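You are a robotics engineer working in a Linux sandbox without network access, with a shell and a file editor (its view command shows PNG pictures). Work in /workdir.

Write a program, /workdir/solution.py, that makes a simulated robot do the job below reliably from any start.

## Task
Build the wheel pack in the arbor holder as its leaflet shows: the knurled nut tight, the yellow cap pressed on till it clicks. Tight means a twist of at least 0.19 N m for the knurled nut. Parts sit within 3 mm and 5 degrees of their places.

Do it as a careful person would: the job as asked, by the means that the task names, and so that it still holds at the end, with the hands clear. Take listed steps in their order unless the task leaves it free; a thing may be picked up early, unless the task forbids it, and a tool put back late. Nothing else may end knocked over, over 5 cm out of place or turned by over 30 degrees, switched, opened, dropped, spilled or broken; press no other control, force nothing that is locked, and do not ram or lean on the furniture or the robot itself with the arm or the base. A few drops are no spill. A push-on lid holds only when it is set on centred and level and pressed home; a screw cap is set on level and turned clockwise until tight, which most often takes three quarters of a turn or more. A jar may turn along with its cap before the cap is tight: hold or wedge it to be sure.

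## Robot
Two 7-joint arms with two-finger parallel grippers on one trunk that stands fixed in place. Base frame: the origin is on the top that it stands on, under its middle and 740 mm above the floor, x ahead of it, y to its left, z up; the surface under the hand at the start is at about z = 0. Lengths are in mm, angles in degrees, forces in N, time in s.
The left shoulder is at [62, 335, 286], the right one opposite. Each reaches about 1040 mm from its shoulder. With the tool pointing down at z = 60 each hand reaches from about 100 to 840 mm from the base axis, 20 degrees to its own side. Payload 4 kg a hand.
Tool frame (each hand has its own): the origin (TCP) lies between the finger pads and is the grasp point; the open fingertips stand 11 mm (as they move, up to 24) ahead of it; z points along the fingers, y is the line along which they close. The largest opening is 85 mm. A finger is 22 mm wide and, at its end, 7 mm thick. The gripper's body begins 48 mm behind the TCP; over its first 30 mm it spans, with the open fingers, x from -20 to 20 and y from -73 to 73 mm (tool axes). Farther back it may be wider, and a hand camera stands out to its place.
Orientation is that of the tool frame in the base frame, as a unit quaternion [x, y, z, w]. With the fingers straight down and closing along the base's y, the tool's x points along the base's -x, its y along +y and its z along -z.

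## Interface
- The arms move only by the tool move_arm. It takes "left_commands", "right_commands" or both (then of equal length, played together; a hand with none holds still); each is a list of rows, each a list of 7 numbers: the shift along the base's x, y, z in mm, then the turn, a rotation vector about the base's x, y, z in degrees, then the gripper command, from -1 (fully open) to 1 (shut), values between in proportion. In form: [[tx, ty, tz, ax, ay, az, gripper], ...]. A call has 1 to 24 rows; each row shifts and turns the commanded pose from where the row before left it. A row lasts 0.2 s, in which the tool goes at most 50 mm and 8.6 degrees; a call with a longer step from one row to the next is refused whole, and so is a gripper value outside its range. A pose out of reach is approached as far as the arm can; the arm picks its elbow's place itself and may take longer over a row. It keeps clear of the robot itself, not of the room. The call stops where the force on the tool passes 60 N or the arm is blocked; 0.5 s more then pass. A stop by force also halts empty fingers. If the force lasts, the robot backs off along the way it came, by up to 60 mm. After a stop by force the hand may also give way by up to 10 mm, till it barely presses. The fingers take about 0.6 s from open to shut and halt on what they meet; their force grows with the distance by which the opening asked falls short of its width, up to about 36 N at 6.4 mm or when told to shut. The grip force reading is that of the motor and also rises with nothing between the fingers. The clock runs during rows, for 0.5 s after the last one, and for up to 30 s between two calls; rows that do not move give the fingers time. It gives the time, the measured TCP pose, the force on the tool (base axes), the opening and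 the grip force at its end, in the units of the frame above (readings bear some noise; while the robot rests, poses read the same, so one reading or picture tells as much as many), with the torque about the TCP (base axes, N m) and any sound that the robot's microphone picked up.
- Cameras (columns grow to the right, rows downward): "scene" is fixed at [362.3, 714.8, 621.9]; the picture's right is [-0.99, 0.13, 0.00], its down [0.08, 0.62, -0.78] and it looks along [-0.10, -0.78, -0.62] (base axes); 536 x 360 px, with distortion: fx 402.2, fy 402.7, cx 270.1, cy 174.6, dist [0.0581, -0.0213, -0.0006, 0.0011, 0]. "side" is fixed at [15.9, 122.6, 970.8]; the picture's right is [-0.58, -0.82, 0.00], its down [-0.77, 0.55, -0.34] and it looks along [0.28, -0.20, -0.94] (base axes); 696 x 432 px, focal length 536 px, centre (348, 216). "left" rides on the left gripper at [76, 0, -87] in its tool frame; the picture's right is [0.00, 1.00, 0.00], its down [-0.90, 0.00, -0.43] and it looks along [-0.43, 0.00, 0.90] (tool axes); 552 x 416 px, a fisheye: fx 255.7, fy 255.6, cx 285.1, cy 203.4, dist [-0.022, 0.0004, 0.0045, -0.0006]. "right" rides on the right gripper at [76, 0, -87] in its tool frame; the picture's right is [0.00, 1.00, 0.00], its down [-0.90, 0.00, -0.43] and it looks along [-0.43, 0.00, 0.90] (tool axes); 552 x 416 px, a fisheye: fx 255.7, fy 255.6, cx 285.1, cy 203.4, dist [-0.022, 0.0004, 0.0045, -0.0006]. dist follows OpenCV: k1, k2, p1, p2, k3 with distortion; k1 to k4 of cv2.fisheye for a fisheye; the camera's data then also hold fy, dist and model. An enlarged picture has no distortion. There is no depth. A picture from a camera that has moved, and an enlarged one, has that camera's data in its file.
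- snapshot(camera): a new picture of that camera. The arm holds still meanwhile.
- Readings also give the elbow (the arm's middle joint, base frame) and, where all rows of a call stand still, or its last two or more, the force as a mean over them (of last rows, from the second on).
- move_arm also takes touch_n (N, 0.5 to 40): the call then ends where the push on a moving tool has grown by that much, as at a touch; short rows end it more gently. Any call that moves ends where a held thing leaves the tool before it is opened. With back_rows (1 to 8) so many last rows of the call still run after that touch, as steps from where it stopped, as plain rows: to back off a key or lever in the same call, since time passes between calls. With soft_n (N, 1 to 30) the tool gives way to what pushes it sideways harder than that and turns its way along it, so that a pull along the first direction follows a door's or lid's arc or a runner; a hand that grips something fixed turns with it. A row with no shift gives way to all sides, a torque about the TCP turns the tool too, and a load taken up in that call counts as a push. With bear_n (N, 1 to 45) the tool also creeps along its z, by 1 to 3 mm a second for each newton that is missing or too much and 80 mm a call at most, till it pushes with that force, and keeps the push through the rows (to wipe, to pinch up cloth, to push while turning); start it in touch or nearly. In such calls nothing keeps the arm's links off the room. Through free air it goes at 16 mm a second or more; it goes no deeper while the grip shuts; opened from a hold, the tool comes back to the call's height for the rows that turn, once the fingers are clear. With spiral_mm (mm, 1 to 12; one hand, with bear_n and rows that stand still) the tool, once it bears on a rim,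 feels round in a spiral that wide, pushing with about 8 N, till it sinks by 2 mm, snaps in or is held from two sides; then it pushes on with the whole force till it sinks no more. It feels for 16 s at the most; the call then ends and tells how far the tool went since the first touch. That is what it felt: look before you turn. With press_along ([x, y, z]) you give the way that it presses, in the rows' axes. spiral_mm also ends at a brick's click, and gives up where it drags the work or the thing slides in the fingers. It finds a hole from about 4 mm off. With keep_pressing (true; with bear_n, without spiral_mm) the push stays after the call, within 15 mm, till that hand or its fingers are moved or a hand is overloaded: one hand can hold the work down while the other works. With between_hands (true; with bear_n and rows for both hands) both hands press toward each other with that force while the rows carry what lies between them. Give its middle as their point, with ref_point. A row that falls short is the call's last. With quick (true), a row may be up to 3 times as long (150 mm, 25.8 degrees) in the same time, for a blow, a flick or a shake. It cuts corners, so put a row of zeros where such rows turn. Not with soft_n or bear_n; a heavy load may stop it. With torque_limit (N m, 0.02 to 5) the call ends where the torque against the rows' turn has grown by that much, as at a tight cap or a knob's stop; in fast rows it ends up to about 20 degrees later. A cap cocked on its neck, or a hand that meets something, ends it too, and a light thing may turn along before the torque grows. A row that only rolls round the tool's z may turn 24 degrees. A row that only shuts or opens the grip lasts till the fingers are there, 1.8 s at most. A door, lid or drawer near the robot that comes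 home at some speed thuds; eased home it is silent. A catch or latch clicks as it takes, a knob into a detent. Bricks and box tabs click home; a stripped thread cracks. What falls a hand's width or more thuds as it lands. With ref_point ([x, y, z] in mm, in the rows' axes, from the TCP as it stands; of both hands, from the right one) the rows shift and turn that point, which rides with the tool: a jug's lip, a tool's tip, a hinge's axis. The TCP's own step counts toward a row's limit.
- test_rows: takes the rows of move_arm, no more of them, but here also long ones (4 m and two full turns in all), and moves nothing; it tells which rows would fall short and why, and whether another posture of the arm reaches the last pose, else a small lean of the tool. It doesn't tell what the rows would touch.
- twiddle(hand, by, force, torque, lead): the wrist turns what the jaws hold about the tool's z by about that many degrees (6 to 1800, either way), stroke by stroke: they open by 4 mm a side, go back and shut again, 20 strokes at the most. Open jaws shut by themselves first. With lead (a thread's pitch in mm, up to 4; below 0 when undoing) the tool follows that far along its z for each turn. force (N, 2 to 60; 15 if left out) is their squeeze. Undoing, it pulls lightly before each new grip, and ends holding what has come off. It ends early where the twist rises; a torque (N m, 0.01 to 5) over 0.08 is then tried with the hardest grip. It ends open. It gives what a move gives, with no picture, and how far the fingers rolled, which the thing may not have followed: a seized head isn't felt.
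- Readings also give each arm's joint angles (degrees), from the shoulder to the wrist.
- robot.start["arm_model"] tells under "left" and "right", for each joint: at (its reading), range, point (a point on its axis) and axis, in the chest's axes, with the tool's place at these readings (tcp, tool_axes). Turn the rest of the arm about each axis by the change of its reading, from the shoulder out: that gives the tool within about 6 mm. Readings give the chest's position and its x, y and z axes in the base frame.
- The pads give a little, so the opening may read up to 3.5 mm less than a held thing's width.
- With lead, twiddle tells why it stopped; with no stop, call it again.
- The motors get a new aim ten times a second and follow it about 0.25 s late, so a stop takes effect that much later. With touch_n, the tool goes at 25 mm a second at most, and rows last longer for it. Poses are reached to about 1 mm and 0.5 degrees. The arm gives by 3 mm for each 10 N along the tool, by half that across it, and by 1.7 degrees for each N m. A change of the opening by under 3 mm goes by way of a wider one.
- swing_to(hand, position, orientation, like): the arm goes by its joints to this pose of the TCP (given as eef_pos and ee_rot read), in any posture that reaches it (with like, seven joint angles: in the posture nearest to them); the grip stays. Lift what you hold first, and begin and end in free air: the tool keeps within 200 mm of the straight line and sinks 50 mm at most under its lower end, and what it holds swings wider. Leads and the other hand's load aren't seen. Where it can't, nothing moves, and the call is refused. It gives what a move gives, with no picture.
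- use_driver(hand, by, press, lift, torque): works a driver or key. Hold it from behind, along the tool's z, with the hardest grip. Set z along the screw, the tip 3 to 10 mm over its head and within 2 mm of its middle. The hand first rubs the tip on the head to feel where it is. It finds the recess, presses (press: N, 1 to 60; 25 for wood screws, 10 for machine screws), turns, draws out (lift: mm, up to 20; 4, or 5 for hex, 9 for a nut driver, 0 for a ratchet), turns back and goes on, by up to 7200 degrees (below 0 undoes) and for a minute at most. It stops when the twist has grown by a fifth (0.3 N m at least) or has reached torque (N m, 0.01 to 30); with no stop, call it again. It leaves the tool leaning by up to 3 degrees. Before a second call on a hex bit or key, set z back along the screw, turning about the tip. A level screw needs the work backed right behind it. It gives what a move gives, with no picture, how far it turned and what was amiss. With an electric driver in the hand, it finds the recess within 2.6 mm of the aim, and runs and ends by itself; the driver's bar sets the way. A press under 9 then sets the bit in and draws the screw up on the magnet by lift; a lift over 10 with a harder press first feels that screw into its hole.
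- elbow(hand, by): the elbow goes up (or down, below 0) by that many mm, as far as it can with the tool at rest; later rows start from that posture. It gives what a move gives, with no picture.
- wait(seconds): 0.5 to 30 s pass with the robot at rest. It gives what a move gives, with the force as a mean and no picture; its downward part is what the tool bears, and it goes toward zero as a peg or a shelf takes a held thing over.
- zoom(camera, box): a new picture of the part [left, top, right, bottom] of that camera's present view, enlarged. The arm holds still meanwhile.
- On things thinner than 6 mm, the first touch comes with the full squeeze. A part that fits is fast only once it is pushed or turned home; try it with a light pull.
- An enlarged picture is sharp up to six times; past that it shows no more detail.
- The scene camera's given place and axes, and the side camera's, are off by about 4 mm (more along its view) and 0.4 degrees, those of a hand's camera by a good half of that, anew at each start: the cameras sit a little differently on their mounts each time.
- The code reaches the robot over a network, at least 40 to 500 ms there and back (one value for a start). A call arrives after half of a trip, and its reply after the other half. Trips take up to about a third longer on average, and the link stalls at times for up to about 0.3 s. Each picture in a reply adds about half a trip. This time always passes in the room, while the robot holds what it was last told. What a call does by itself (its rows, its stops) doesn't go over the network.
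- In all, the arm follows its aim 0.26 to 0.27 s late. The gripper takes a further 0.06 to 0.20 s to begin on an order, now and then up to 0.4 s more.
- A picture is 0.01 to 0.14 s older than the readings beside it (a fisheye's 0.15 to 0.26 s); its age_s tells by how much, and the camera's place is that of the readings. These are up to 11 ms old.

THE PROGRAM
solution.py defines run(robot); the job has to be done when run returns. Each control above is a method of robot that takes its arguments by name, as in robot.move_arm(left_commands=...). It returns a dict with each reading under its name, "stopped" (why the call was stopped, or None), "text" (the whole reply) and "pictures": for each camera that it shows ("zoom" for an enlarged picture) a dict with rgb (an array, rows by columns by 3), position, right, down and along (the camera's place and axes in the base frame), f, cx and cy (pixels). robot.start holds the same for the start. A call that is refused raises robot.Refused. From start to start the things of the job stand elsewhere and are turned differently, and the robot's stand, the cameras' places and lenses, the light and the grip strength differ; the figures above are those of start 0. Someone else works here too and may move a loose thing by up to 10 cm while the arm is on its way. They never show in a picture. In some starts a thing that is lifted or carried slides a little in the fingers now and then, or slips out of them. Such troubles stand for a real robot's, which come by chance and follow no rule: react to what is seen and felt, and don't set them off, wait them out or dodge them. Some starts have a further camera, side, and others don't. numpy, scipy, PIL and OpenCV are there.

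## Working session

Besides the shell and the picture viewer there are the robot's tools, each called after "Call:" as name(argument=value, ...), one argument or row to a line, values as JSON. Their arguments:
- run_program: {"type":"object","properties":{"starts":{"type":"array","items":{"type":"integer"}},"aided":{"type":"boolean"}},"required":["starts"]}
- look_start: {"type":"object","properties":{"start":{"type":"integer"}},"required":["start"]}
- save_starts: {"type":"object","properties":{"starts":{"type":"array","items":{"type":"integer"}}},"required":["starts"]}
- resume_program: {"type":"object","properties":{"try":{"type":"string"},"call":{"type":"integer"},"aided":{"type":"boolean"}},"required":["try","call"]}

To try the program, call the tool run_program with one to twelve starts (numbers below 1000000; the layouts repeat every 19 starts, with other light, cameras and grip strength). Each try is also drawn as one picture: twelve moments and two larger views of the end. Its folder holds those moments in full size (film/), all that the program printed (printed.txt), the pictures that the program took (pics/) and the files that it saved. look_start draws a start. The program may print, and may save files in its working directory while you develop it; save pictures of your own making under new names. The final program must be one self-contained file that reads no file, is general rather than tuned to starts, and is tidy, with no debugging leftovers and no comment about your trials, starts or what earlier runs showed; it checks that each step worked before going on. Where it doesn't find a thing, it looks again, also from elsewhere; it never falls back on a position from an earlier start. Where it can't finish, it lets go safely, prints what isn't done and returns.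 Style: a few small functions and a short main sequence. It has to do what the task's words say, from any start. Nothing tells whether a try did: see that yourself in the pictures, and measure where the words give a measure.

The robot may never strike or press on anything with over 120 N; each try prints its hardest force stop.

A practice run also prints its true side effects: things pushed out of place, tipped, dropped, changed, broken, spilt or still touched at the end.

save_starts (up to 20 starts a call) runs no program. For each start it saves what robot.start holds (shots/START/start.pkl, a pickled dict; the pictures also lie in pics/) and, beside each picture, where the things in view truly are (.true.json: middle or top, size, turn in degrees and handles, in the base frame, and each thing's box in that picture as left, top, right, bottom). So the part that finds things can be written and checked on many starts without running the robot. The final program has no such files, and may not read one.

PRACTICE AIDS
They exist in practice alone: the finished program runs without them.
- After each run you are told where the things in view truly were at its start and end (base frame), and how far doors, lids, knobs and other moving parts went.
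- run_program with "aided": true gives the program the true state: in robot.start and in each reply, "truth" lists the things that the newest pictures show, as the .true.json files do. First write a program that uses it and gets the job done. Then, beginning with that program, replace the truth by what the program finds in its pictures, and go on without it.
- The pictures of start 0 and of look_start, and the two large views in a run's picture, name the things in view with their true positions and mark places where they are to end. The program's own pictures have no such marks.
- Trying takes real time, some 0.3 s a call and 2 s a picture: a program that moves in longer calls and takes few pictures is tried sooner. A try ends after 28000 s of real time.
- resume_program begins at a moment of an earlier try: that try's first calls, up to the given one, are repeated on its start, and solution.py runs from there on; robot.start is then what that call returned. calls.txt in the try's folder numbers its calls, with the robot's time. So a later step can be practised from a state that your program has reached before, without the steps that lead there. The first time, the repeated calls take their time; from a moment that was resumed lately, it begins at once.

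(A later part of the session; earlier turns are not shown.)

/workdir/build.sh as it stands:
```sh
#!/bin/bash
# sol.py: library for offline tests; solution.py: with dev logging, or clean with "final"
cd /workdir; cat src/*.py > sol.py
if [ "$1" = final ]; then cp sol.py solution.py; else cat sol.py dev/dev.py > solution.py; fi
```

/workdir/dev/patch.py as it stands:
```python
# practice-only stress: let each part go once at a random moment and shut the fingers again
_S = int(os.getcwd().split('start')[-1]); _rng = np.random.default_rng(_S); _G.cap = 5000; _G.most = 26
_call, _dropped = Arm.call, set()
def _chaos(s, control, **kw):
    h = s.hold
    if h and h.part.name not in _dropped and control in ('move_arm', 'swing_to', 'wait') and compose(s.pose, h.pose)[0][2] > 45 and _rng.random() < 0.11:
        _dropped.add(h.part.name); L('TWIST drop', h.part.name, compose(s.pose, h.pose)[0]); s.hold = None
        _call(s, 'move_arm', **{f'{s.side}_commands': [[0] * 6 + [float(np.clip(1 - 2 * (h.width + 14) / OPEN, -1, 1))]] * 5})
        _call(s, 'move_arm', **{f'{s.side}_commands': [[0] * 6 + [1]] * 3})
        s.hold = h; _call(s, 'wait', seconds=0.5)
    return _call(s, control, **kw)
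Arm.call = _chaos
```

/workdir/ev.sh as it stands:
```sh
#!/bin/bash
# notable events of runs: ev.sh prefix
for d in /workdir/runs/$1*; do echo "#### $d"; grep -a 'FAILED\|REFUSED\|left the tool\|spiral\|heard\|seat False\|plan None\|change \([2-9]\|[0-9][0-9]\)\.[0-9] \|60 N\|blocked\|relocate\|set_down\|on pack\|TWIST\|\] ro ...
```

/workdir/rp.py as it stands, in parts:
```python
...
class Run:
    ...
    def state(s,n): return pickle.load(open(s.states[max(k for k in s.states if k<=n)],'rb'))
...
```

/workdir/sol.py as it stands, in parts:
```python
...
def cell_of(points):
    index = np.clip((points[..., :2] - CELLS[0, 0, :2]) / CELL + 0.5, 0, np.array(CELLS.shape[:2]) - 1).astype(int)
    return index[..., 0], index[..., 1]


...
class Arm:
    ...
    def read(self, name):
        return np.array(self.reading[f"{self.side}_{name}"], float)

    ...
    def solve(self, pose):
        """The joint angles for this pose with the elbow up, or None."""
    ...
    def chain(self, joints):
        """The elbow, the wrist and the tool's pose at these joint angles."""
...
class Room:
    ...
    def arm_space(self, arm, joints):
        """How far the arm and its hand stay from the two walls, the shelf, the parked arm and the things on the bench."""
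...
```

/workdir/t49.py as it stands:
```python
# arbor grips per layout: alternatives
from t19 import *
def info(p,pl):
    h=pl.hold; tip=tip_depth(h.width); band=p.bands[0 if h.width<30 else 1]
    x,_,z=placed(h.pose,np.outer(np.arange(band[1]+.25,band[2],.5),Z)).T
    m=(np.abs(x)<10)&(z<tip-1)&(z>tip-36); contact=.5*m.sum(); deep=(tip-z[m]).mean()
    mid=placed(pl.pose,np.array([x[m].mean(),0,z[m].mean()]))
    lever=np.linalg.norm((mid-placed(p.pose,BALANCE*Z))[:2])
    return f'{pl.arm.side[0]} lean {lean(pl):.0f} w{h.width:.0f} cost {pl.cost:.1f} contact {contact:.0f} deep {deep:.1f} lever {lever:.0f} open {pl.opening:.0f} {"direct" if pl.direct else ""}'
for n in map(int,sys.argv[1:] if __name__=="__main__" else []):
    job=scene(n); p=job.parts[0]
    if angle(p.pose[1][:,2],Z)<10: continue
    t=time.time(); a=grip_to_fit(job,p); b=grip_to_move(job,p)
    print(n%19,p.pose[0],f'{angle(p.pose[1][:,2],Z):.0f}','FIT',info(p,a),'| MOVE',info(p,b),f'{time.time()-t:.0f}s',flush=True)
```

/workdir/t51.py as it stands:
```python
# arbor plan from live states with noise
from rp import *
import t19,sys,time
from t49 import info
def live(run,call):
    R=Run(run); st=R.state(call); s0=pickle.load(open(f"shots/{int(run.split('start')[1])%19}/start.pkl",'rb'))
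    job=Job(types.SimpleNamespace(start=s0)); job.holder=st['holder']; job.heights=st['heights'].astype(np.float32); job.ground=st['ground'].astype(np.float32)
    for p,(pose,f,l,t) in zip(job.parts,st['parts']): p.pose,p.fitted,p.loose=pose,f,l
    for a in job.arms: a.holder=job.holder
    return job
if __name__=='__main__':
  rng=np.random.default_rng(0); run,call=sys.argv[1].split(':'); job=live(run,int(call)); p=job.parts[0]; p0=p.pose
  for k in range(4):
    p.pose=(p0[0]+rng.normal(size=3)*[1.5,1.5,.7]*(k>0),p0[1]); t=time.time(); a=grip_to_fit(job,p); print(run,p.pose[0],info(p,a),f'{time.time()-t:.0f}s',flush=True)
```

```bash
cd /workdir; rm dev/patch.py; ./build.sh; ./ev.sh 025 150 | grep -v "heard: \?thud\|'heard: thud'\|bring_over FAILED\|measure_hold FAILED the [a-z ]* slipped\|grip FAILED the [a-z ]* slipped"
```

```text
#### /workdir/runs/025_start76
[113 268s] set_down arbor
[147 350s] TWIST drop arbor [220.1  94.5 173.3]
[151 359s] relocate arbor [220.1  94.5 173.3]
[178 396s] plan None 6.2s
[206 486s] hold [41.6 -0.  30.3] axis [-96.9  -0.  -24.7] score 0.54 change 3.7 [313.9  43.4 155.4] tilt 0.3 yaw 89.9 TRUE [314.0, 39.0, 155.0] 1 2.0
[254 596s] TWIST drop blue spacer [315.9  40.5 183.9]
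[259 604s] relocate blue spacer [315.9  40.7 184. ]
[289 682s] TWIST drop wide wheel [315.3  40.5 249.5]
[292 687s] relocate wide wheel [315.3  40.  249.4]
[300 707s] seat False 0.11 0.00 [ 0.1 -0.1 -2.9] [315.3  40.3  82.1] tilt 0.0 yaw 0.1 TRUE [316.0, 42.0, 173.0] 21 36.0
[307 722s] on pack True [316.1  42.1 173.5] tilt 21.1 yaw 60.8 TRUE [316.0, 42.0, 173.0] 21 36.0 15s
[374 875s]     r move_ 15x[  0.   0. 221.   0.   0.   0.]  [166.5, 47.0, 276.0] F [0.3, 0.7, 0.7] M [0.03, 0.0, 0.0] w 0.0  STOP stopped in row 15 (ri
[374 875s] relocate black spacer [166.   46.9 252. ]
[420 965s] TWIST drop black spacer [165.9  44.3 254.1]
[423 970s] relocate black spacer [166.   44.3 253.8]
[570 1276s] TWIST drop red spacer [315.6  39.4 173.4]
[573 1281s] slide_down FAILED the red spacer slipped
[575 1284s] relocate red spacer [315.8  39.4 175. ]
[643 1457s] grip FAILED the brass bush has moved
[651 1476s] inspect FAILED the brass bush is not where it was seen 0.00 0.00
[651 1476s] relocate brass bush [148.2 200.   13.6]
[748 1670s] TWIST drop knurled nut [315.2  39.9 217.7]
[751 1676s] slide_down FAILED the knurled nut slipped
[752 1677s] relocate knurled nut [315.2  39.9 217.7]
[805 1989s] TWIST drop yellow cap [ 226.2 -253.6  248.6]
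[808 1994s] relocate yellow cap [ 226.  -253.8  249.5]
[876 2139s]     l move_ 4x[ 0.   0.  -7.1  0.   0.   0. ]  [314.7, 38.8, 224.9] F [0.4, 0.6, -1.3] M [0.0, -0.03, 0.01] w 18.6  STOP stopped in row 4 
#### /workdir/runs/025_start82
[85 144s] plan None 10.8s
[87 176s]     REFUSED swing_to it found no way there; nothing moved
[97 204s] plan None 10.3s
[112 250s] hold [-2.6  0.  17.6] axis [46.8 -0.  88.4] score 0.69 change 16.2 [348.3 273.1 133.1] tilt 133.4 yaw 47.0 TRUE [349.0, 274.0, 135.0] 134 4
[113 253s] set_down arbor
[121 274s] plan None 2.0s
[129 298s] inspect FAILED the arbor is not where it was seen 0.35 0.00
[129 298s] relocate arbor [ 374.9 -490.4  135.7]
[183 412s] TWIST drop arbor [ 364.8 -109.7   98.9]
[201 447s] hold [-51.8   0.   29.1] axis [ 98.  -0. -20.] score 0.36 change 13.1 [ 366.1 -111.7  152.5] tilt 6.0 yaw 0.0 TRUE [365.0, -110.0, 142.0] 0
[204 449s] hold [-61.9   0.   36. ] axis [ 95.6  -0.  -29.4] score 0.53 change 6.5 [ 363.6 -109.6  142.7] tilt 5.4 yaw 0.5 TRUE [364.0, -110.0, 143.0]
[243 546s] TWIST drop blue spacer [237.   80.  254.6]
[246 551s] relocate blue spacer [237.   80.1 254.5]
[391 837s] TWIST drop black spacer [ 474.6 -114.8  251.1]
[394 842s] relocate black spacer [ 474.6 -114.8  251. ]
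[492 1032s] TWIST drop narrow wheel [ 364.4 -110.2  180.9]
[495 1041s] slide_down FAILED the narrow wheel slipped
[497 1044s] relocate narrow wheel [ 366.8 -109.3  182.4]
[505 1065s] seat False 0.08 0.02 [ 0.  -0.1 -1.9] [ 365.1 -110.6  117.1] tilt 0.0 yaw 90.0 TRUE [363.0, -111.0, 171.0] 27 22.0
[513 1082s] on pack True [ 362.6 -111.6  171.5] tilt 26.6 yaw 25.4 TRUE [363.0, -111.0, 171.0] 27 22.0 21s
[585 1224s] TWIST drop red spacer [ 366.6 -110.3  224.6]
[589 1230s] relocate red spacer [ 366.6 -110.4  224.5]
[624 1295s] TWIST drop cup wheel [ 364.4 -109.7  190.7]
[629 1302s] relocate cup wheel [ 364.2 -109.8  190.6]
[697 1453s] TWIST drop knurled nut [ 241.1 -118.7  247.9]
[700 1458s] relocate knurled nut [ 241.2 -118.7  247.6]
[818 1866s] TWIST drop yellow cap [ 365.6 -110.4  203.7]
[838 1911s]     l move_ 19x[  0.   0. -18.   0.   0.   0.]  [365.4, -111.6, 236.6] F [-1.9, 3.3, 17.0] M [0.12, 0.1, 0.02] w 0.0   ['heard: snap']
#### /workdir/runs/025_start83
[112 247s] set_down arbor
[112 247s] TWIST drop arbor [506.5 344.  173. ]
[115 253s] set_down FAILED the arbor slipped
[115 253s] free_hand FAILED the arbor slipped
[116 255s] relocate arbor [507.2 344.9 173.8]
[172 389s] hold [-15.6   0.   23.9] axis [-40.9  -0.   91.3] score 0.41 change 28.9 [496.  354.  104.3] tilt 159.9 yaw 25.6 TRUE [506.0, 389.0, 141.0]
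[173 392s] set_down arbor
[191 446s] inspect FAILED the arbor is not where it was seen 0.04 0.00
[191 446s] relocate arbor [ 458.6 -337.1  144.5]
[341 762s] TWIST drop wide wheel [365.4 -10.2 183.3]
[344 767s] slide_down FAILED the wide wheel slipped
[346 771s] relocate wide wheel [366.1  -9.7 186.7]
[391 870s] TWIST drop black spacer [365.3 -10.2 129.6]
[394 875s] slide_down FAILED the black spacer slipped
[396 879s] relocate black spacer [365.4 -10.  129.5]
[425 954s] TWIST drop narrow wheel [ 286.6 -150.7   47.4]
[429 963s] relocate narrow wheel [ 286.5 -150.7   47.4]
[528 1164s] TWIST drop red spacer [363.3 175.9 248.4]
[531 1169s] relocate red spacer [363.3 176.  248.4]
[719 1536s] TWIST drop knurled nut [364.9  -9.9 195.2]
[788 1851s]     l move_ 4x[ 0.   0.  -6.1  0.   0.   0. ]  [364.8, -9.7, 223.8] F [1.5, 2.0, -1.7] M [0.1, 0.06, -0.02] w 18.6  STOP stopped in row 4 
#### /workdir/runs/025_start89
[88 164s] plan None 11.5s
[98 213s] plan None 5.4s
[114 262s] set_down arbor
[116 275s] TWIST drop arbor [216.4  77.9 224.2]
[119 280s] set_down FAILED the arbor slipped
[119 280s] free_hand FAILED the arbor slipped
[120 282s] relocate arbor [216.3  78.1 224.3]
[171 389s] set_down arbor
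[213 481s]     r move_ 4x[  0.   0. -12.   0.   0.   0.]  [327.2, -23.1, 102.4] F [-0.7, 1.9, -6.1] M [-0.04, -0.04, -0.04] w 19.6  STOP stopped in ro
[214 483s]     r move_ 4x[ -0.    0.3 -12.    0.    0.    0. ]  [326.6, -22.3, 96.7] F [1.4, -0.4, -5.4] M [-0.11, -0.25, -0.1] w 19.6  STOP stopped i
[215 485s]     r move_ 4x[  0.    0.  -11.4   0.    0.    0. ]  [326.5, -22.4, 96.5] F [0.4, -0.3, -6.0] M [-0.04, -0.11, 0.0] w 19.6  STOP stopped in
[305 686s] TWIST drop wide wheel [313.4 -10.  147.2]
[308 692s] slide_down FAILED the wide wheel slipped
[310 695s] relocate wide wheel [313.9 -10.  147.3]
[343 767s] TWIST drop black spacer [313.6  -9.1 228.5]
[346 772s] relocate black spacer [313.5  -9.1 228.5]
[463 1021s] TWIST drop cup wheel [ 398.  -277.5   58.7]
[467 1030s] relocate cup wheel [ 398.  -277.4   58.5]
[516 1121s] hold [-2.3  0.  20.3] axis [  -0.8    0.  -100. ] score 0.70 change 2.5 [ 399.8 -277.2  254.5] tilt 0.6 yaw 68.8 TRUE [399.0, -277.0, 255.
[559 1202s] hold [-4.5  0.  27.6] axis [ 25.5   0.  -96.7] score 0.76 change 2.2 [306.5  60.7 259.7] tilt 26.0 yaw 42.7 TRUE [306.0, 62.0, 261.0] 26 7
[561 1208s] TWIST drop brass bush [313.9  -9.7 230.2]
[564 1213s] relocate brass bush [314.   -9.8 231. ]
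[594 1286s] TWIST drop knurled nut [400.4  55.5 245.5]
[597 1292s] relocate knurled nut [400.4  55.5 245.4]
[685 1637s] plan None 0.6s
[692 1654s] plan None 1.0s
[709 1699s] set_down yellow cap
[710 1708s] TWIST drop yellow cap [417.8  27.8 249.3]
[713 1713s] set_down FAILED the yellow cap slipped
[713 1713s] free_hand FAILED the yellow cap slipped
[713 1713s] relocate yellow cap [417.8  27.8 249.2]
[740 1748s] plan None 0.2s
[750 1784s] plan None 0.2s
[764 1823s] set_down yellow cap
[804 1916s]     r move_ 4x[-0.1  0.3 -8.7  0.   0.   0. ]  [319.3, -27.8, 207.2] F [1.6, 3.7, -1.5] M [0.07, -0.1, -0.03] w 18.6  STOP stopped in row 
#### /workdir/runs/025_start91
[110 256s] set_down red spacer
[115 278s] plan None 4.8s
[115 278s] plan None 3.8s
[135 334s] set_down yellow cap
[200 488s] TWIST drop blue spacer [295.1 271.4 253.3]
[203 493s] relocate blue spacer [295.1 271.4 253.3]
[313 721s] TWIST drop wide wheel [365.1  -9.9 123.2]
[316 726s] slide_down FAILED the wide wheel slipped
[318 730s] relocate wide wheel [365.1  -9.9 123.1]
[399 916s] TWIST drop narrow wheel [365.4  -9.8 168.9]
[402 921s] slide_down FAILED the narrow wheel slipped
[404 925s] relocate narrow wheel [365.2 -10.2 168.9]
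[437 1002s] TWIST drop red spacer [ 459.8 -112.9  248.5]
[440 1008s] relocate red spacer [ 459.8 -112.9  248.4]
[576 1278s] TWIST drop brass bush [365.4 -10.1 179.2]
[579 1283s] slide_down FAILED the brass bush slipped
[581 1287s] relocate brass bush [365.4  -9.6 181.7]
[620 1370s] TWIST drop knurled nut [364.5 -10.2 194.4]
[682 1674s]     l move_ 4x[ 0.  0. -7.  0.  0.  0.]  [369.1, -9.7, 224.1] F [0.6, 1.8, -1.4] M [0.18, -0.09, -0.01] w 18.6  STOP stopped in row 4 (lef
#### /workdir/runs/025_start93
[114 226s] TWIST drop arbor [363.   91.2  97.7]
[118 232s] set_down arbor
[186 388s] TWIST drop blue spacer [363.7  90.3 223.8]
[190 394s] relocate blue spacer [363.8  90.4 223.7]
[231 486s] TWIST drop wide wheel [364.   89.5 159.3]
[234 491s] slide_down FAILED the wide wheel slipped
[236 494s] relocate wide wheel [363.5  89.8 159.2]
[314 644s] TWIST drop narrow wheel [364.7  90.3 156.4]
[317 649s] slide_down FAILED the narrow wheel slipped
[319 652s] relocate narrow wheel [365.1  90.2 156.6]
[348 715s] TWIST drop red spacer [264.2 382.8 248. ]
[351 720s] relocate red spacer [264.  382.9 248.3]
[448 895s] TWIST drop cup wheel [ 451.  -163.4  253.9]
[451 899s] relocate cup wheel [ 450.7 -163.4  253.8]
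[539 1069s] TWIST drop brass bush [364.4  89.7 253.5]
[542 1074s] relocate brass bush [364.4  89.8 253.5]
[570 1135s] TWIST drop knurled nut [237.9  26.4 247.6]
[573 1140s] relocate knurled nut [237.9  26.4 248.5]
[688 1520s] TWIST drop yellow cap [364.5  90.9 218.9]
[691 1525s] slide_down FAILED the yellow cap slipped
[692 1526s] relocate yellow cap [364.6  90.7 219.2]
[705 1552s]     l move_ 19x[  0.   0. -18.   0.   0.   0.]  [365.5, 89.2, 236.8] F [0.4, -0.7, 1.3] M [0.03, -0.04, 0.03] w 0.1  STOP stopped in row 1
```

View /workdir/runs/025_start83/film.png

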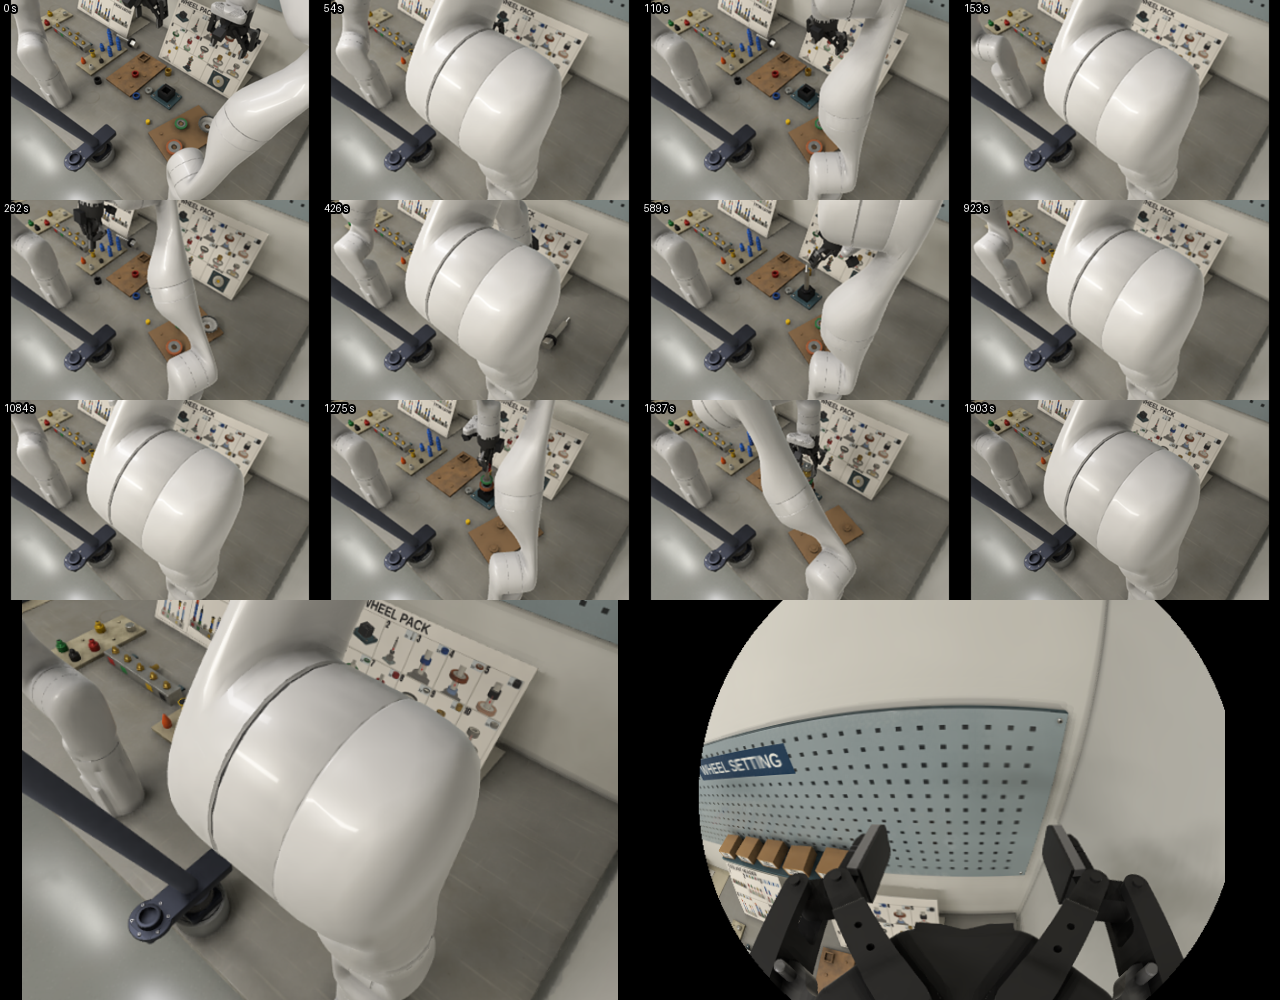

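```bash
cd /workdir && python3 - <<'E'
from rp import *
for r,a,b in (('025_start82',97,129),('025_start83',155,192),('025_start89',160,222)):
    R=Run(r); print('#####',r)
    for k,t in R.log:
        if a<=k<=b: print(k,t[:200])
E
```

```text
##### 025_start82
97 inspect arbor 0.57 0.57 [352.2 286.4  22.3] tilt 91.3 yaw 0.9 TRUE [352.0, 287.0, 23.0] 91 0.0
97 plan None 10.3s
97 plan arbor right cost 12.8 lean 110 tcp [-12.6   7.3  -2.3] open 60 z [ -5.  32. -95.] x [ 4. 95. 32.] 8.5s
98     r move_ 3x[0. 0. 0. 0. 0. 0.]  [376.7, 146.9, 287.0] F [0.1, -0.8, -0.5] M [-0.01, -0.01, 0.01] w 60.3   
99     r swing   [354.2, 216.1, 263.7] F [-0.3, -0.4, 0.0] M [0.05, 0.0, -0.01] w 60.3 [ 54  35  -2  69 -13  63  38]  
100     r move_ 7x[  -0.1   -0.5 -187.6    0.     0.1   -0.2]  [353.5, 214.5, 77.7] F [-0.8, 0.1, -0.2] M [0.0, -0.01, -0.02] w 59.9   
101     r move_ 1x[ 0.6  1.1 -1.6  0.1  0.1 -0.2]  [353.8, 217.1, 75.8] F [-0.2, -0.2, 0.2] M [0.01, -0.02, -0.03] w 59.9   
102     r move_ 1x[ 0.3 -1.5  0.3 -0.1 -0.4  0.4]  [354.5, 214.7, 76.0] F [-1.0, -0.5, 0.0] M [0.0, 0.0, -0.02] w 59.9   
105     r move_ 7x[ -1.1   6.5 -14.    0.   -0.   -0.2]  [353.1, 221.4, 60.9] F [-0.3, 0.3, 0.0] M [0.02, 0.01, 0.0] w 60.3   
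106     r move_ 5x[ -0.5   3.9 -11.3  -0.3   0.2   0.4]  [352.9, 225.3, 49.3] F [0.3, -0.8, 0.1] M [0.03, 0.0, -0.01] w 59.9   
107     r move_ 5x[ -0.9   3.9 -11.1   0.2  -0.   -0.2]  [352.6, 229.0, 39.0] F [0.0, 0.1, 0.4] M [0.01, 0.02, 0.01] w 60.5   
108     r move_ 3x[0. 0. 0. 0. 0. 0.]  [351.7, 228.9, 38.9] F [-0.5, -0.7, 0.0] M [-0.1, -0.02, 0.02] w 47.2   
108 gripped hover score 0.64 shift [-0.   0.7  0. ]
109     r move_ 6x[ 0.  0. 20.  0.  0.  0.]  [351.7, 229.6, 58.2] F [-0.1, 0.4, -5.5] M [-0.02, 0.0, -0.02] w 47.2   
110     r move_ 9x[  0.    0.  130.9   0.    0.    0. ]  [350.8, 229.0, 189.4] F [-0.3, -0.5, -6.5] M [-0.15, -0.05, -0.02] w 47.2   
112 hold [-2.6  0.  17.6] axis [46.8 -0.  88.4] score 0.69 change 16.2 [348.3 273.1 133.1] tilt 133.4 yaw 47.0 TRUE [349.0, 274.0, 135.0] 134 43.0
112 fit FAILED the arbor needs another grip
113     r move_ 6x[ 0.   0.  83.2  0.   0.   0. ]  [352.9, 229.4, 273.0] F [0.1, 0.7, -7.0] M [-0.11, -0.01, -0.02] w 47.2   
113 set_down arbor
114     r swing   [337.7, -370.0, 330.8] F [0.2, 0.1, -6.4] M [-0.04, 0.05, 0.01] w 47.2 [ -1  -4   7 106   0  78   8]  
115     r swing   [377.5, -489.9, 300.5] F [-0.5, -0.1, -5.8] M [0.0, 0.06, -0.03] w 47.2 [-24   8   3 100   0  73  28]  
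116     r move_ 5x[   0.5   -0.1 -136.     0.    -0.2   -0.1]  [379.3, -490.4, 164.1] F [-0.3, 0.0, -6.2] M [0.04, 0.05, 0.01] w 47.2   
117     r move_ 8x[ -1.3   0.4 -11.6   0.2   0.1  -0.1]  [376.7, -490.6, 154.2] F [-1.2, 0.2, -1.7] M [0.02, -0.04, 0.01] w 47.2   
118     r move_ 2x[ 1.3  0.6 -1.7 -0.3  0.3 -0.1]  [378.0, -490.0, 153.7] F [-1.1, 0.1, 0.6] M [0.01, -0.1, -0.03] w 47.2   
119     r move_ 1x[ 0.   0.  -1.2  0.2  0.3  0.3]  [377.6, -490.4, 153.3] F [-3.2, -0.2, 5.2] M [-0.16, -0.01, -0.04] w 47.2   
120     r move_ 3x[0. 0. 0. 0. 0. 0.]  [377.1, -490.0, 153.5] F [-1.2, 0.0, 1.0] M [0.0, 0.0, -0.01] w 55.6   ['heard: thud']
121     r move_ 8x[  0.    0.  109.3   0.    0.    0. ]  [377.1, -489.7, 258.9] F [0.8, 0.2, -0.4] M [0.0, -0.01, -0.03] w 55.6   
121 ===== fit arbor real 593s mem 322
121 plan None 2.0s
121 plan arbor right cost 6.6 lean 125 tcp [-6.3 10.9 43.1] open 31.8 z [-36. -41. -84.] x [ 82.  28. -50.] 2.9s
122     r move_ 3x[0. 0. 0. 0. 0. 0.]  [377.2, -489.7, 258.8] F [-0.4, 0.0, 1.1] M [-0.02, 0.02, 0.02] w 85.4   
123     r swing   [448.4, -408.5, 286.8] F [-0.5, -0.7, 0.2] M [-0.01, -0.01, 0.01] w 85.4 [-1 18 -1 90 14 80 57]  
126     r swing   [369.5, -463.4, 287.1] F [0.0, 0.2, -0.5] M [0.01, -0.01, -0.05] w 85.4 [-17   5   7 106   0  69 -35]  
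127     r swing   [306.1, -490.8, 287.1] F [0.5, 0.4, -0.2] M [0.02, -0.02, 0.0] w 85.4 [ -44   -9    1  121  -13   57 -129]  
129 inspect FAILED the arbor is not where it was seen 0.35 0.00
129 pick FAILED the arbor is not where it was seen
129 fit FAILED the arbor is not where it was seen
129 ===== fit arbor real 618s mem 322
129 relocate arbor [ 374.9 -490.4  135.7]
##### 025_start83
155     r swing   [280.3, 208.5, 285.9] F [-0.3, -0.8, -0.3] M [0.05, 0.01, 0.02] w 85.1 [ 78  22   1  91  26  44 -52]  
157 inspect arbor 0.56 0.56 [509.6 400.8  17.5] tilt 97.2 yaw 1.1 TRUE [509.0, 401.0, 17.0] 97 1.0
157 plan arbor left cost 37.3 lean 70 tcp [-3.5 19.8 99.3] open 31.8 z [ 17. -46. -87.] x [  9.  89. -45.] 5.7s
157 plan arbor right cost 14.2 lean 140 tcp [ -4.    7.  -12.6] open 60 z [ -8.  68. -73.] x [14. 73. 67.] 5.3s
158     r move_ 3x[0. 0. 0. 0. 0. 0.]  [280.6, 208.2, 286.1] F [0.2, 0.4, 0.5] M [-0.02, -0.03, 0.0] w 60.6   
159     r swing   [373.3, 261.2, 246.7] F [-0.2, -0.1, -0.3] M [0.0, -0.02, -0.02] w 60.6 [59 37  0 70 -8 52  3]  
160     r swing   [512.0, 306.0, 265.6] F [0.1, -0.9, 0.3] M [0.01, 0.01, -0.02] w 60.6 [ 40  52  -3  49 -39  58  57]  
161     r move_ 7x[   0.     0.4 -202.6   -0.1    0.     0.2]  [512.1, 306.6, 63.1] F [0.4, 0.0, -0.2] M [0.02, 0.04, -0.01] w 60.6   
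164     r move_ 6x[ -1.9   9.7 -11.2  -0.1  -0.   -0.3]  [510.8, 316.5, 52.3] F [0.3, 0.2, -0.1] M [-0.01, -0.01, 0.0] w 60.6   
165     r move_ 6x[-1.7  8.7 -9.6  0.2  0.1 -0. ]  [507.9, 324.9, 41.9] F [0.8, 0.8, 0.6] M [0.0, -0.02, 0.02] w 60.6   
166     r move_ 5x[ 0.3  8.5 -7.9  0.2  0.1 -0. ]  [508.8, 334.0, 35.1] F [0.8, -0.4, -0.1] M [-0.01, -0.01, -0.04] w 60.6   
167     r move_ 1x[-0.6 -0.6 -1.1 -0.2 -0.2  0.4]  [508.4, 332.9, 34.1] F [1.0, 0.1, -0.5] M [0.03, -0.02, -0.01] w 60.6   
168     r move_ 3x[0. 0. 0. 0. 0. 0.]  [508.5, 332.9, 34.3] F [-0.7, -0.1, 0.9] M [0.05, -0.02, 0.1] w 47.6   
168 gripped hover score 0.55 shift [-0.7 -0.3  0. ]
169     r move_ 6x[ 0.  0. 20.  0.  0.  0.]  [508.0, 332.8, 53.0] F [-0.3, 0.3, -6.9] M [-0.19, 0.0, 0.0] w 47.6   
170     r move_ 9x[  0.    0.  130.5   0.    0.    0. ]  [507.3, 331.5, 184.9] F [0.0, 0.2, -5.7] M [-0.22, 0.01, -0.03] w 47.6   
172 hold [-15.6   0.   23.9] axis [-40.9  -0.   91.3] score 0.41 change 28.9 [496.  354.  104.3] tilt 159.9 yaw 25.6 TRUE [506.0, 389.0, 141.0] 128 16.0
172 fit FAILED the arbor needs another grip
173     r move_ 9x[  0.    0.  132.4   0.    0.    0. ]  [508.7, 333.3, 315.6] F [-0.7, 0.7, -6.3] M [-0.18, -0.02, -0.03] w 47.6   
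173 set_down arbor
174     r swing   [300.2, -100.1, 421.1] F [-0.8, -0.5, -4.6] M [-0.03, 0.02, 0.02] w 47.1 [44  2  0 83  0 94  1]  
175     r swing   [474.3, -338.5, 310.0] F [-0.2, 0.4, -6.6] M [-0.01, 0.05, 0.03] w 47.1 [ 0 15  2 88  0 77  2]  
176     r move_ 5x[  -0.3    0.5 -135.5   -0.1   -0.2    0.2]  [474.4, -337.6, 174.9] F [0.3, 0.3, -6.6] M [-0.02, 0.02, 0.01] w 47.1   
177     r move_ 9x[ -0.4  -0.4 -12.4   0.3   0.   -0.3]  [474.1, -337.1, 168.5] F [1.3, 0.4, -4.9] M [-0.03, 0.01, 0.0] w 47.1  STOP stopped in row 8 (right hand): the force on the tool changed by as much
178     r move_ 3x[0. 0. 0. 0. 0. 0.]  [474.6, -338.1, 167.4] F [0.2, 0.1, 0.6] M [-0.03, 0.03, -0.01] w 55.8   ['heard: thud']
179     r move_ 7x[ 0.   0.  95.3  0.   0.   0. ]  [473.1, -337.8, 262.7] F [0.4, 0.2, 0.1] M [0.0, -0.03, 0.02] w 55.8   
179 ===== fit arbor real 767s mem 330
179 plan arbor left cost 7.3 lean -90 tcp [14.5 -5.3 60. ] open 31.8 z [ 70. -64. -31.] x [41. -0. 91.] 1.5s
180     l move_ 3x[0. 0. 0. 0. 0. 0.]  [430.5, 330.2, 869.9] F [0.2, 0.3, 0.8] M [0.02, -0.01, -0.04] w 85.1   
181     r swing   [473.0, -338.2, 313.1] F [-0.9, 0.4, 0.2] M [0.04, -0.02, 0.02] w 55.8 [ 0 14  1 88  0 77  2]  
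182     r swing   [430.7, -330.0, 869.8] F [0.5, 0.2, -0.2] M [0.0, 0.0, 0.04] w 55.8 [  0 -15   0  49   1  70   0]  
183     l swing   [525.9, 41.0, 604.4] F [0.1, 0.4, -0.3] M [0.02, -0.01, -0.03] w 85.1 [33  7 -3 59  7 72 63]  
184     l swing   [311.5, -185.9, 317.0] F [0.5, -0.1, 0.4] M [-0.01, -0.02, 0.02] w 85.1 [ 70  29  -1  68  14  73 126]  
185     l swing   [352.0, -306.1, 285.9] F [-0.1, 0.3, -0.1] M [-0.03, 0.01, 0.04] w 85.1 [ 70  52  -2  32  14  86 129]  
188     l swing   [402.0, -277.1, 279.4] F [-0.7, -0.8, -0.6] M [-0.01, -0.02, -0.01] w 85.1 [61 51  1 32 -1 86  0]  
189     l swing   [451.2, -248.3, 286.7] F [0.1, 0.0, 0.0] M [-0.01, 0.0, 0.01] w 85.1 [  51   51    1   33  -13   86 -130]  
191 inspect FAILED the arbor is not where it was seen 0.04 0.00
191 pick FAILED the arbor is not where it was seen
191 fit FAILED the arbor is not where it was seen
191 ===== fit arbor real 789s mem 330
191 relocate arbor [ 458.6 -337.1  144.5]
192     l swing   [430.2, -139.9, 300.0] F [0.0, 0.0, -0.5] M [-0.01, 0.02, -0.03] w 85.1 [ 63  32   0  70  24  68 -70]  
##### 025_start89
160     r move_ 1x[ 0.   1.1  0.2  0.1  0.  -0. ]  [168.3, 86.6, 73.2] F [-0.4, 0.9, 0.2] M [-0.01, 0.0, 0.02] w 32.3   
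163     r move_ 7x[  6.6  -2.7 -14.3  -0.   -0.   -0.2]  [176.6, 84.2, 58.0] F [0.0, -0.1, 0.3] M [-0.02, -0.02, 0.02] w 32.3   
164     r move_ 5x[  3.5  -1.7 -10.7   0.1  -0.1   0.5]  [177.8, 81.8, 48.4] F [0.0, 0.1, 0.0] M [0.01, 0.03, -0.01] w 32.3   
165     r move_ 6x[  6.8  -0.7 -12.1   0.1  -0.   -0.1]  [185.5, 81.8, 36.2] F [-0.2, -0.3, -0.5] M [0.01, -0.02, -0.03] w 32.3   
166     r move_ 1x[-0.9 -0.7  0.1  0.1  0.  -0. ]  [185.0, 80.9, 36.2] F [0.4, -0.2, -0.2] M [0.02, 0.01, -0.01] w 32.3   
167     r move_ 3x[0. 0. 0. 0. 0. 0.]  [184.8, 80.9, 36.3] F [-1.0, 0.7, -0.4] M [0.05, -0.1, -0.01] w 19.8   
167 gripped hover score 0.60 shift [ 0.6 -0.3  0. ]
168     r move_ 6x[ 0.  0. 20.  0.  0.  0.]  [184.1, 80.9, 54.8] F [0.2, 0.4, -5.6] M [0.01, 0.03, -0.01] w 19.8   
169     r move_ 9x[  0.    0.  130.6   0.    0.    0. ]  [183.4, 80.9, 187.5] F [-0.3, -0.2, -6.3] M [0.01, 0.03, -0.01] w 19.8   
171 hold [23.5  0.  25.4] axis [-96.1   0.  -27.6] score 0.51 change 1.9 [159.   78.6 166.8] tilt 96.1 yaw 4.4 TRUE [160.0, 79.0, 168.0] 97 5.0
171 bring_over FAILED the arbor needs another grip
171 insert FAILED the arbor needs another grip
171 fit FAILED the arbor needs another grip
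171 set_down arbor
172     r swing   [184.0, 77.8, 188.5] F [-0.5, 0.2, -5.8] M [0.01, 0.1, -0.01] w 19.8 [  90   23    1  106   28   54 -107]  
173     r move_ 5x[   0.5    0.2 -137.8    0.1    0.    -0.1]  [184.6, 78.1, 50.1] F [-1.0, 0.2, -6.7] M [-0.02, 0.06, 0.0] w 19.8   
174     r move_ 8x[ -0.1  -0.1 -11.4  -0.3   0.   -0.1]  [184.9, 77.2, 38.0] F [0.8, 0.4, -5.2] M [0.01, 0.05, 0.02] w 19.8   
175     r move_ 1x[-0.4  0.8  0.7  0.2 -0.1  0. ]  [184.1, 78.7, 38.4] F [0.3, 0.6, -5.5] M [0.04, 0.03, 0.0] w 19.8   
176     r move_ 3x[0. 0. 0. 0. 0. 0.]  [184.3, 78.2, 38.2] F [0.1, -0.7, -0.6] M [-0.01, 0.0, 0.0] w 31.9   
177     r move_ 15x[  0.    0.  224.4   0.    0.    0. ]  [185.1, 80.2, 265.1] F [-1.3, -0.7, 0.2] M [0.0, 0.01, 0.0] w 31.9   
177 ===== fit arbor real 705s mem 328
177 plan arbor right cost 6.6 lean 80 tcp [-9.8 11.6 28.7] open 31.8 z [ 29.  -0. -96.] x [-96.  -0. -29.] 2.0s
178     r move_ 3x[0. 0. 0. 0. 0. 0.]  [184.9, 80.2, 265.1] F [0.2, 0.4, -0.3] M [0.0, 0.02, 0.0] w 85.3   
179     r swing   [185.5, -64.1, 286.7] F [-0.5, 0.4, -0.5] M [0.02, -0.01, 0.01] w 85.3 [  52   -9    0  121  -14   58 -126]  
182     r swing   [248.5, 42.6, 314.2] F [-0.2, -0.2, -0.2] M [0.04, 0.01, 0.0] w 85.3 [ 52  16  -3  88 -11  78 -82]  
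183     r swing   [295.8, 128.5, 286.7] F [0.0, -0.2, -0.3] M [-0.01, -0.02, 0.01] w 85.3 [ 56  40  -1  55  -9  98 -38]  
185 inspect arbor 0.46 0.47 [160.2  80.8  18.7] tilt 97.4 yaw 5.1 TRUE [161.0, 81.0, 17.0] 97 6.0
185 plan arbor right cost 5.1 lean 80 tcp [-9.8 11.6 28.7] open 31.8 z [ 30. -14. -94.] x [-95.  -4. -30.] 1.8s
186     r move_ 3x[0. 0. 0. 0. 0. 0.]  [295.9, 128.4, 286.9] F [-0.2, 0.3, 0.9] M [-0.02, 0.01, 0.0] w 31.7   
187     r swing   [173.1, 88.9, 265.1] F [0.2, 0.2, -0.6] M [0.01, 0.02, 0.01] w 31.7 [87 24 -1 87 18 77 88]  
188     r move_ 7x[   0.3    0.  -190.3   -0.    -0.    -0.1]  [174.7, 88.0, 75.3] F [-0.1, -0.1, -0.4] M [-0.03, 0.02, -0.01] w 31.7   
189     r move_ 1x[-1.3  0.9 -0.5 -0.  -0.  -0.1]  [173.6, 88.3, 75.7] F [-0.4, 0.2, 0.5] M [0.02, -0.03, 0.02] w 31.7   
190     r move_ 1x[-0.2  0.6 -0.9 -0.  -0.  -0.1]  [172.8, 89.3, 73.0] F [-0.5, -1.1, 0.4] M [-0.04, -0.01, 0.04] w 31.7   
193     r move_ 6x[  5.   -2.1 -12.3  -0.    0.    0.5]  [176.8, 88.3, 60.5] F [0.1, -0.2, -0.1] M [0.01, 0.04, 0.01] w 31.7   
194     r move_ 6x[  4.8  -2.9 -12.1  -0.   -0.   -0. ]  [182.4, 84.7, 48.1] F [0.7, 0.1, -0.2] M [0.03, 0.01, -0.03] w 31.7   
195     r move_ 5x[  2.8  -1.  -11.    0.1  -0.    0. ]  [184.7, 84.4, 38.7] F [-0.1, 0.2, -0.5] M [-0.01, -0.01, 0.0] w 31.7   
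196     r move_ 1x[ 0.5 -0.7 -1.6 -0.  -0.  -0.1]  [184.6, 83.8, 37.4] F [0.5, 0.0, 0.0] M [-0.03, 0.01, 0.02] w 31.7   
197     r move_ 3x[0. 0. 0. 0. 0. 0.]  [184.5, 84.0, 37.8] F [-0.6, 0.4, 1.2] M [-0.03, 0.14, 0.1] w 19.6   
197 gripped hover score 0.38 shift [-0.2  0.4  0. ]
198     r move_ 6x[ 0.  0. 20.  0.  0.  0.]  [185.1, 83.1, 55.9] F [-0.2, -0.5, -5.8] M [0.03, 0.04, 0.0] w 19.6   
199     r move_ 9x[  0.    0.  129.4   0.    0.    0. ]  [184.2, 83.6, 186.0] F [-0.1, -0.2, -6.2] M [-0.02, 0.02, 0.0] w 19.6   
201 hold [-25.1   0.   21.7] axis [ 98.9   0.  -14.8] score 0.35 change 1.5 [159.3  80.5 163.6] tilt 98.7 yaw 6.3 TRUE [161.0, 81.0, 165.0] 97 6.0
202     r swing   [184.1, 83.2, 234.9] F [0.2, 0.3, -7.0] M [0.02, 0.01, 0.0] w 19.6 [85 25 -1 92 19 72 87]  
203     r swing   [187.5, -38.4, 161.4] F [-0.1, 0.4, -6.1] M [0.04, -0.06, 0.01] w 19.6 [ 49  38   2  97 -20  84 124]  
204     r swing   [325.9, -23.9, 213.4] F [-0.1, -0.4, -6.1] M [-0.05, -0.09, 0.02] w 19.6 [  8  52   0 102 -58  94 158]  
205     r move_ 3x[ -0.1   0.5 -87.4   0.3   0.    0.2]  [326.7, -22.3, 125.5] F [0.2, 0.8, -6.4] M [-0.1, -0.1, -0.01] w 19.6   
207 hold [-24.3   0.   22.4] axis [ 98.9   0.  -14.5] score 0.33 change 1.2 [314.6  -8.4 154.4] tilt 0.3 yaw 0.4 TRUE [316.0, -9.0, 152.0] 2 87.0
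207 over; low [326.3 -24.   85.3]
208     r move_ 2x[-0.4 -1.6 -6.4 -0.3  0.  -0.4]  [325.9, -24.3, 119.4] F [-0.3, 0.4, -5.9] M [-0.05, -0.07, -0.03] w 19.6   
209     r move_ 4x[  0.   0. -12.   0.   0.   0.]  [327.4, -25.1, 115.0] F [2.4, -1.2, -4.2] M [-0.07, -0.16, -0.01] w 19.6  STOP stopped in row 4 (right hand): the force on the tool changed by as much as
210     r move_ 4x[  0.4  -0.1 -12.    0.    0.    0. ]  [326.9, -24.9, 115.3] F [1.4, 0.0, -3.1] M [-0.06, -0.15, -0.02] w 19.6  STOP stopped in row 3 (right hand): the force on the tool changed by as mu
211     r move_ 4x[  0.   0. -12.   0.   0.   0.]  [327.3, -24.9, 114.9] F [3.1, 0.6, -3.7] M [-0.01, -0.22, -0.04] w 19.6  STOP stopped in row 3 (right hand): the force on the tool changed by as much as 
211 slid, short 29.6
212     r move_ 10x[ 0.  0.  0.  0.  0. 10.] {'bear_n': 8, 'press_along': [0, 0, -1], 'ref_point': [-11.760369630832145, 14.373804796408088, -27.372006304477893], 'torque_limit': 0.25} [328.1, -23.2, 105.
213     r move_ 4x[  0.   0. -12.   0.   0.   0.]  [327.2, -23.1, 102.4] F [-0.7, 1.9, -6.1] M [-0.04, -0.04, -0.04] w 19.6  STOP stopped in row 4 (right hand): the arm was blocked (hand on something outs
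214     r move_ 4x[ -0.    0.3 -12.    0.    0.    0. ]  [326.6, -22.3, 96.7] F [1.4, -0.4, -5.4] M [-0.11, -0.25, -0.1] w 19.6  STOP stopped in row 4 (right hand): the arm was blocked (hand on something 
215     r move_ 4x[  0.    0.  -11.4   0.    0.    0. ]  [326.5, -22.4, 96.5] F [0.4, -0.3, -6.0] M [-0.04, -0.11, 0.0] w 19.6  STOP stopped in row 4 (right hand): the arm was blocked (hand on something o
216     r move_ 4x[  0.    0.  -11.2   0.    0.    0. ]  [326.5, -22.6, 95.9] F [1.0, 0.2, -6.6] M [-0.08, -0.09, -0.06] w 19.6  STOP stopped in row 4 (right hand): the force on the tool changed by as muc
216 slid, short 10.6
217     r move_ 3x[0. 0. 0. 0. 0. 0.]  [326.4, -22.7, 96.1] F [-0.9, 0.5, 0.7] M [0.0, 0.03, 0.0] w 32.0   ['the right wrist leant on something, up to 32 N', 'hardest press of base, trunk or arm so far: 7
218     r move_ 13x[  0.    0.  187.3   0.    0.    0. ]  [325.7, -22.7, 282.8] F [0.8, 0.6, 0.3] M [0.01, 0.02, 0.01] w 32.0   ['the right wrist leant on something, up to 6 N', 'hardest press of base, tr
219     r move_ 3x[0. 0. 0. 0. 0. 0.]  [325.8, -22.6, 282.5] F [-1.0, 0.3, -0.2] M [0.01, -0.03, 0.02] w 85.0   ['hardest press of base, trunk or arm so far: 70 N']
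220     r swing   [201.2, -70.1, 223.0] F [-0.2, 0.8, 0.9] M [0.02, -0.02, -0.03] w 85.0 [ 37  22  -6 106 -18  78 133]  ['hardest press of base, trunk or arm so far: 70 N']
221     r swing   [233.5, -39.3, 290.3] F [0.0, -0.1, 0.4] M [-0.01, -0.02, -0.02] w 85.0 [ 64  -2  -7 115  17  57 120]  ['hardest press of base, trunk or arm so far: 70 N']
```

```bash
cd /workdir; grep -a "leant\|blocked\|hardest" runs/0*/log.txt | grep -av "^runs/025_start89.*\[\(2[2-9]\|[3-9]\)[0-9]* " | cut -c1-60,150-520 | head -20; python3 - <<'E'
from t51 import *
R=Run('025_start89'); job=live('025_start89',207); st=R.state(207); a=[a for a in st['arms'] if a['side']=='right'][0]
arm=[x for x in job.arms if x.side=='right'][0]; arm.reading=dict(a['reading']); print(arm.pose, arm.joints, arm.read('elbow'))
room=job.room()
for z in (125,102,96,85):
    pose=(np.array([326.5,-22.5,z]),arm.pose[1]); q=arm.solve(pose); e,w,p=arm.chain(q); print(z,q,'elbow',e,'wrist',w,room.arm_space(arm,q))
H=job.heights
for x in range(480,640,20): print(x,[int(H[cell_of(np.array([x,y,0.]))]) for y in range(-340,-160,20)])
print([ (k,t[:260]) for k,t in R.log if k in (212,213,217)])
E
```

```text
runs/025_start89/log.txt:[212 480s]     r move_ 10x[ 0.  0. 45, 14.373804796408088, -27.372006304477893], 'torque_limit': 0.25} [328.1, -23.2, 105.9] F [0.3, 0.4, -5.5] M [-0.03, -0.06, 0.0] w 19.6  STOP stopped in row 8 (right hand): the torque grew by the amount asked; the commanded pose is  ['the right wrist leant on something, up to 34 N', 'hardest press of base, trunk or arm so far: 33 N']
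runs/025_start89/log.txt:[213 481s]     r move_ 4x[  0.   0.w 19.6  STOP stopped in row 4 (right hand): the arm was blocked (hand on something outside); the comman ['the right wrist leant on something, up to 70 N', 'hardest press of base, trunk or arm so far: 70 N']
runs/025_start89/log.txt:[214 483s]     r move_ 4x[ -0.    0.1] w 19.6  STOP stopped in row 4 (right hand): the arm was blocked (hand on something outside); the comman ['the right wrist leant on something, up to 70 N', 'hardest press of base, trunk or arm so far: 70 N']
runs/025_start89/log.txt:[215 485s]     r move_ 4x[  0.    00] w 19.6  STOP stopped in row 4 (right hand): the arm was blocked (hand on something outside); the comman ['the right wrist leant on something, up to 69 N', 'hardest press of base, trunk or arm so far: 70 N']
runs/025_start89/log.txt:[216 486s]     r move_ 4x[  0.    006] w 19.6  STOP stopped in row 4 (right hand): the force on the tool changed by as much as was asked; the  ['the right wrist leant on something, up to 69 N', 'hardest press of base, trunk or arm so far: 70 N']
runs/025_start89/log.txt:[217 488s]     r move_ 3x[0. 0. 0. t wrist leant on something, up to 32 N', 'hardest press of base, trunk or arm so far: 70 N']
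runs/025_start89/log.txt:[218 491s]     r move_ 13x[  0.    ] w 32.0   ['the right wrist leant on something, up to 6 N', 'hardest press of base, trunk or arm so far: 70 N']
runs/025_start89/log.txt:[219 493s]     r move_ 3x[0. 0. 0. dest press of base, trunk or arm so far: 70 N']
(array([326.7, -22.4, 125.7]), array([[-0.1,  0.8, -0.6],
       [ 0.1,  0.6,  0.8],
       [ 1. ,  0. , -0.1]])) [   8.4   64.     0.8   98.9   57.3   90.3 -165.4] [ 438.7 -285.6  470. ]
125 [   9.    64.1    0.    98.8   57.8   90.9 -165.7] elbow [ 434.  -270.5  469.3] wrist [ 524.9 -256.   168.8] [212.3 112.5  29.  434.4  64.5]
102 [   9.    67.2    0.    97.5   57.8   89.9 -167.2] elbow [ 443. -269.  449.] wrist [ 524.9 -256.   145.8] [213.7 112.5  36.6 434.4  41.5]
96 [   9.    68.     0.    97.2   57.8   89.7 -167.5] elbow [ 445.2 -268.7  443.6] wrist [ 524.9 -256.   139.8] [214.1 112.5  35.2 452.1  35.5]
85 [   9.    69.4    0.    96.4   57.8   89.3 -168.2] elbow [ 449.1 -268.1  433.6] wrist [ 524.9 -256.   128.8] [214.7 112.5  32.9 471.5  24.5]
480 [0, 0, 0, 0, 0, 0, 5, 5, 5]
500 [0, 0, 0, 0, 0, 0, 34, 34, 34]
520 [0, 0, 0, 0, 0, 0, 63, 63, 63]
540 [0, 0, 0, 0, 0, 0, 92, 92, 92]
560 [0, 0, 0, 0, 0, 0, 121, 121, 121]
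580 [0, 0, 0, 0, 0, 0, 150, 150, 150]
600 [0, 0, 0, 0, 0, 0, 179, 179, 179]
620 [0, 0, 0, 0, 0, 0, 208, 208, 208]
[(212, "    r move_ 10x[ 0.  0.  0.  0.  0. 10.] {'bear_n': 8, 'press_along': [0, 0, -1], 'ref_point': [-11.760369630832145, 14.373804796408088, -27.372006304477893], 'torque_limit': 0.25} [328.1, -23.2, 105.9] F [0.3, 0.4, -5.5] M [-0.03, -0.06, 0.0] w 19.6  STOP sto"), (213, "    r move_ 4x[  0.   0. -12.   0.   0.   0.]  [327.2, -23.1, 102.4] F [-0.7, 1.9, -6.1] M [-0.04, -0.04, -0.04] w 19.6  STOP stopped in row 4 (right hand): the arm was blocked (hand on something outside); the comman ['the right wrist leant on something, up to"), (217, "    r move_ 3x[0. 0. 0. 0. 0. 0.]  [326.4, -22.7, 96.1] F [-0.9, 0.5, 0.7] M [0.0, 0.03, 0.0] w 32.0   ['the right wrist leant on something, up to 32 N', 'hardest press of base, trunk or arm so far: 70 N']")]
```

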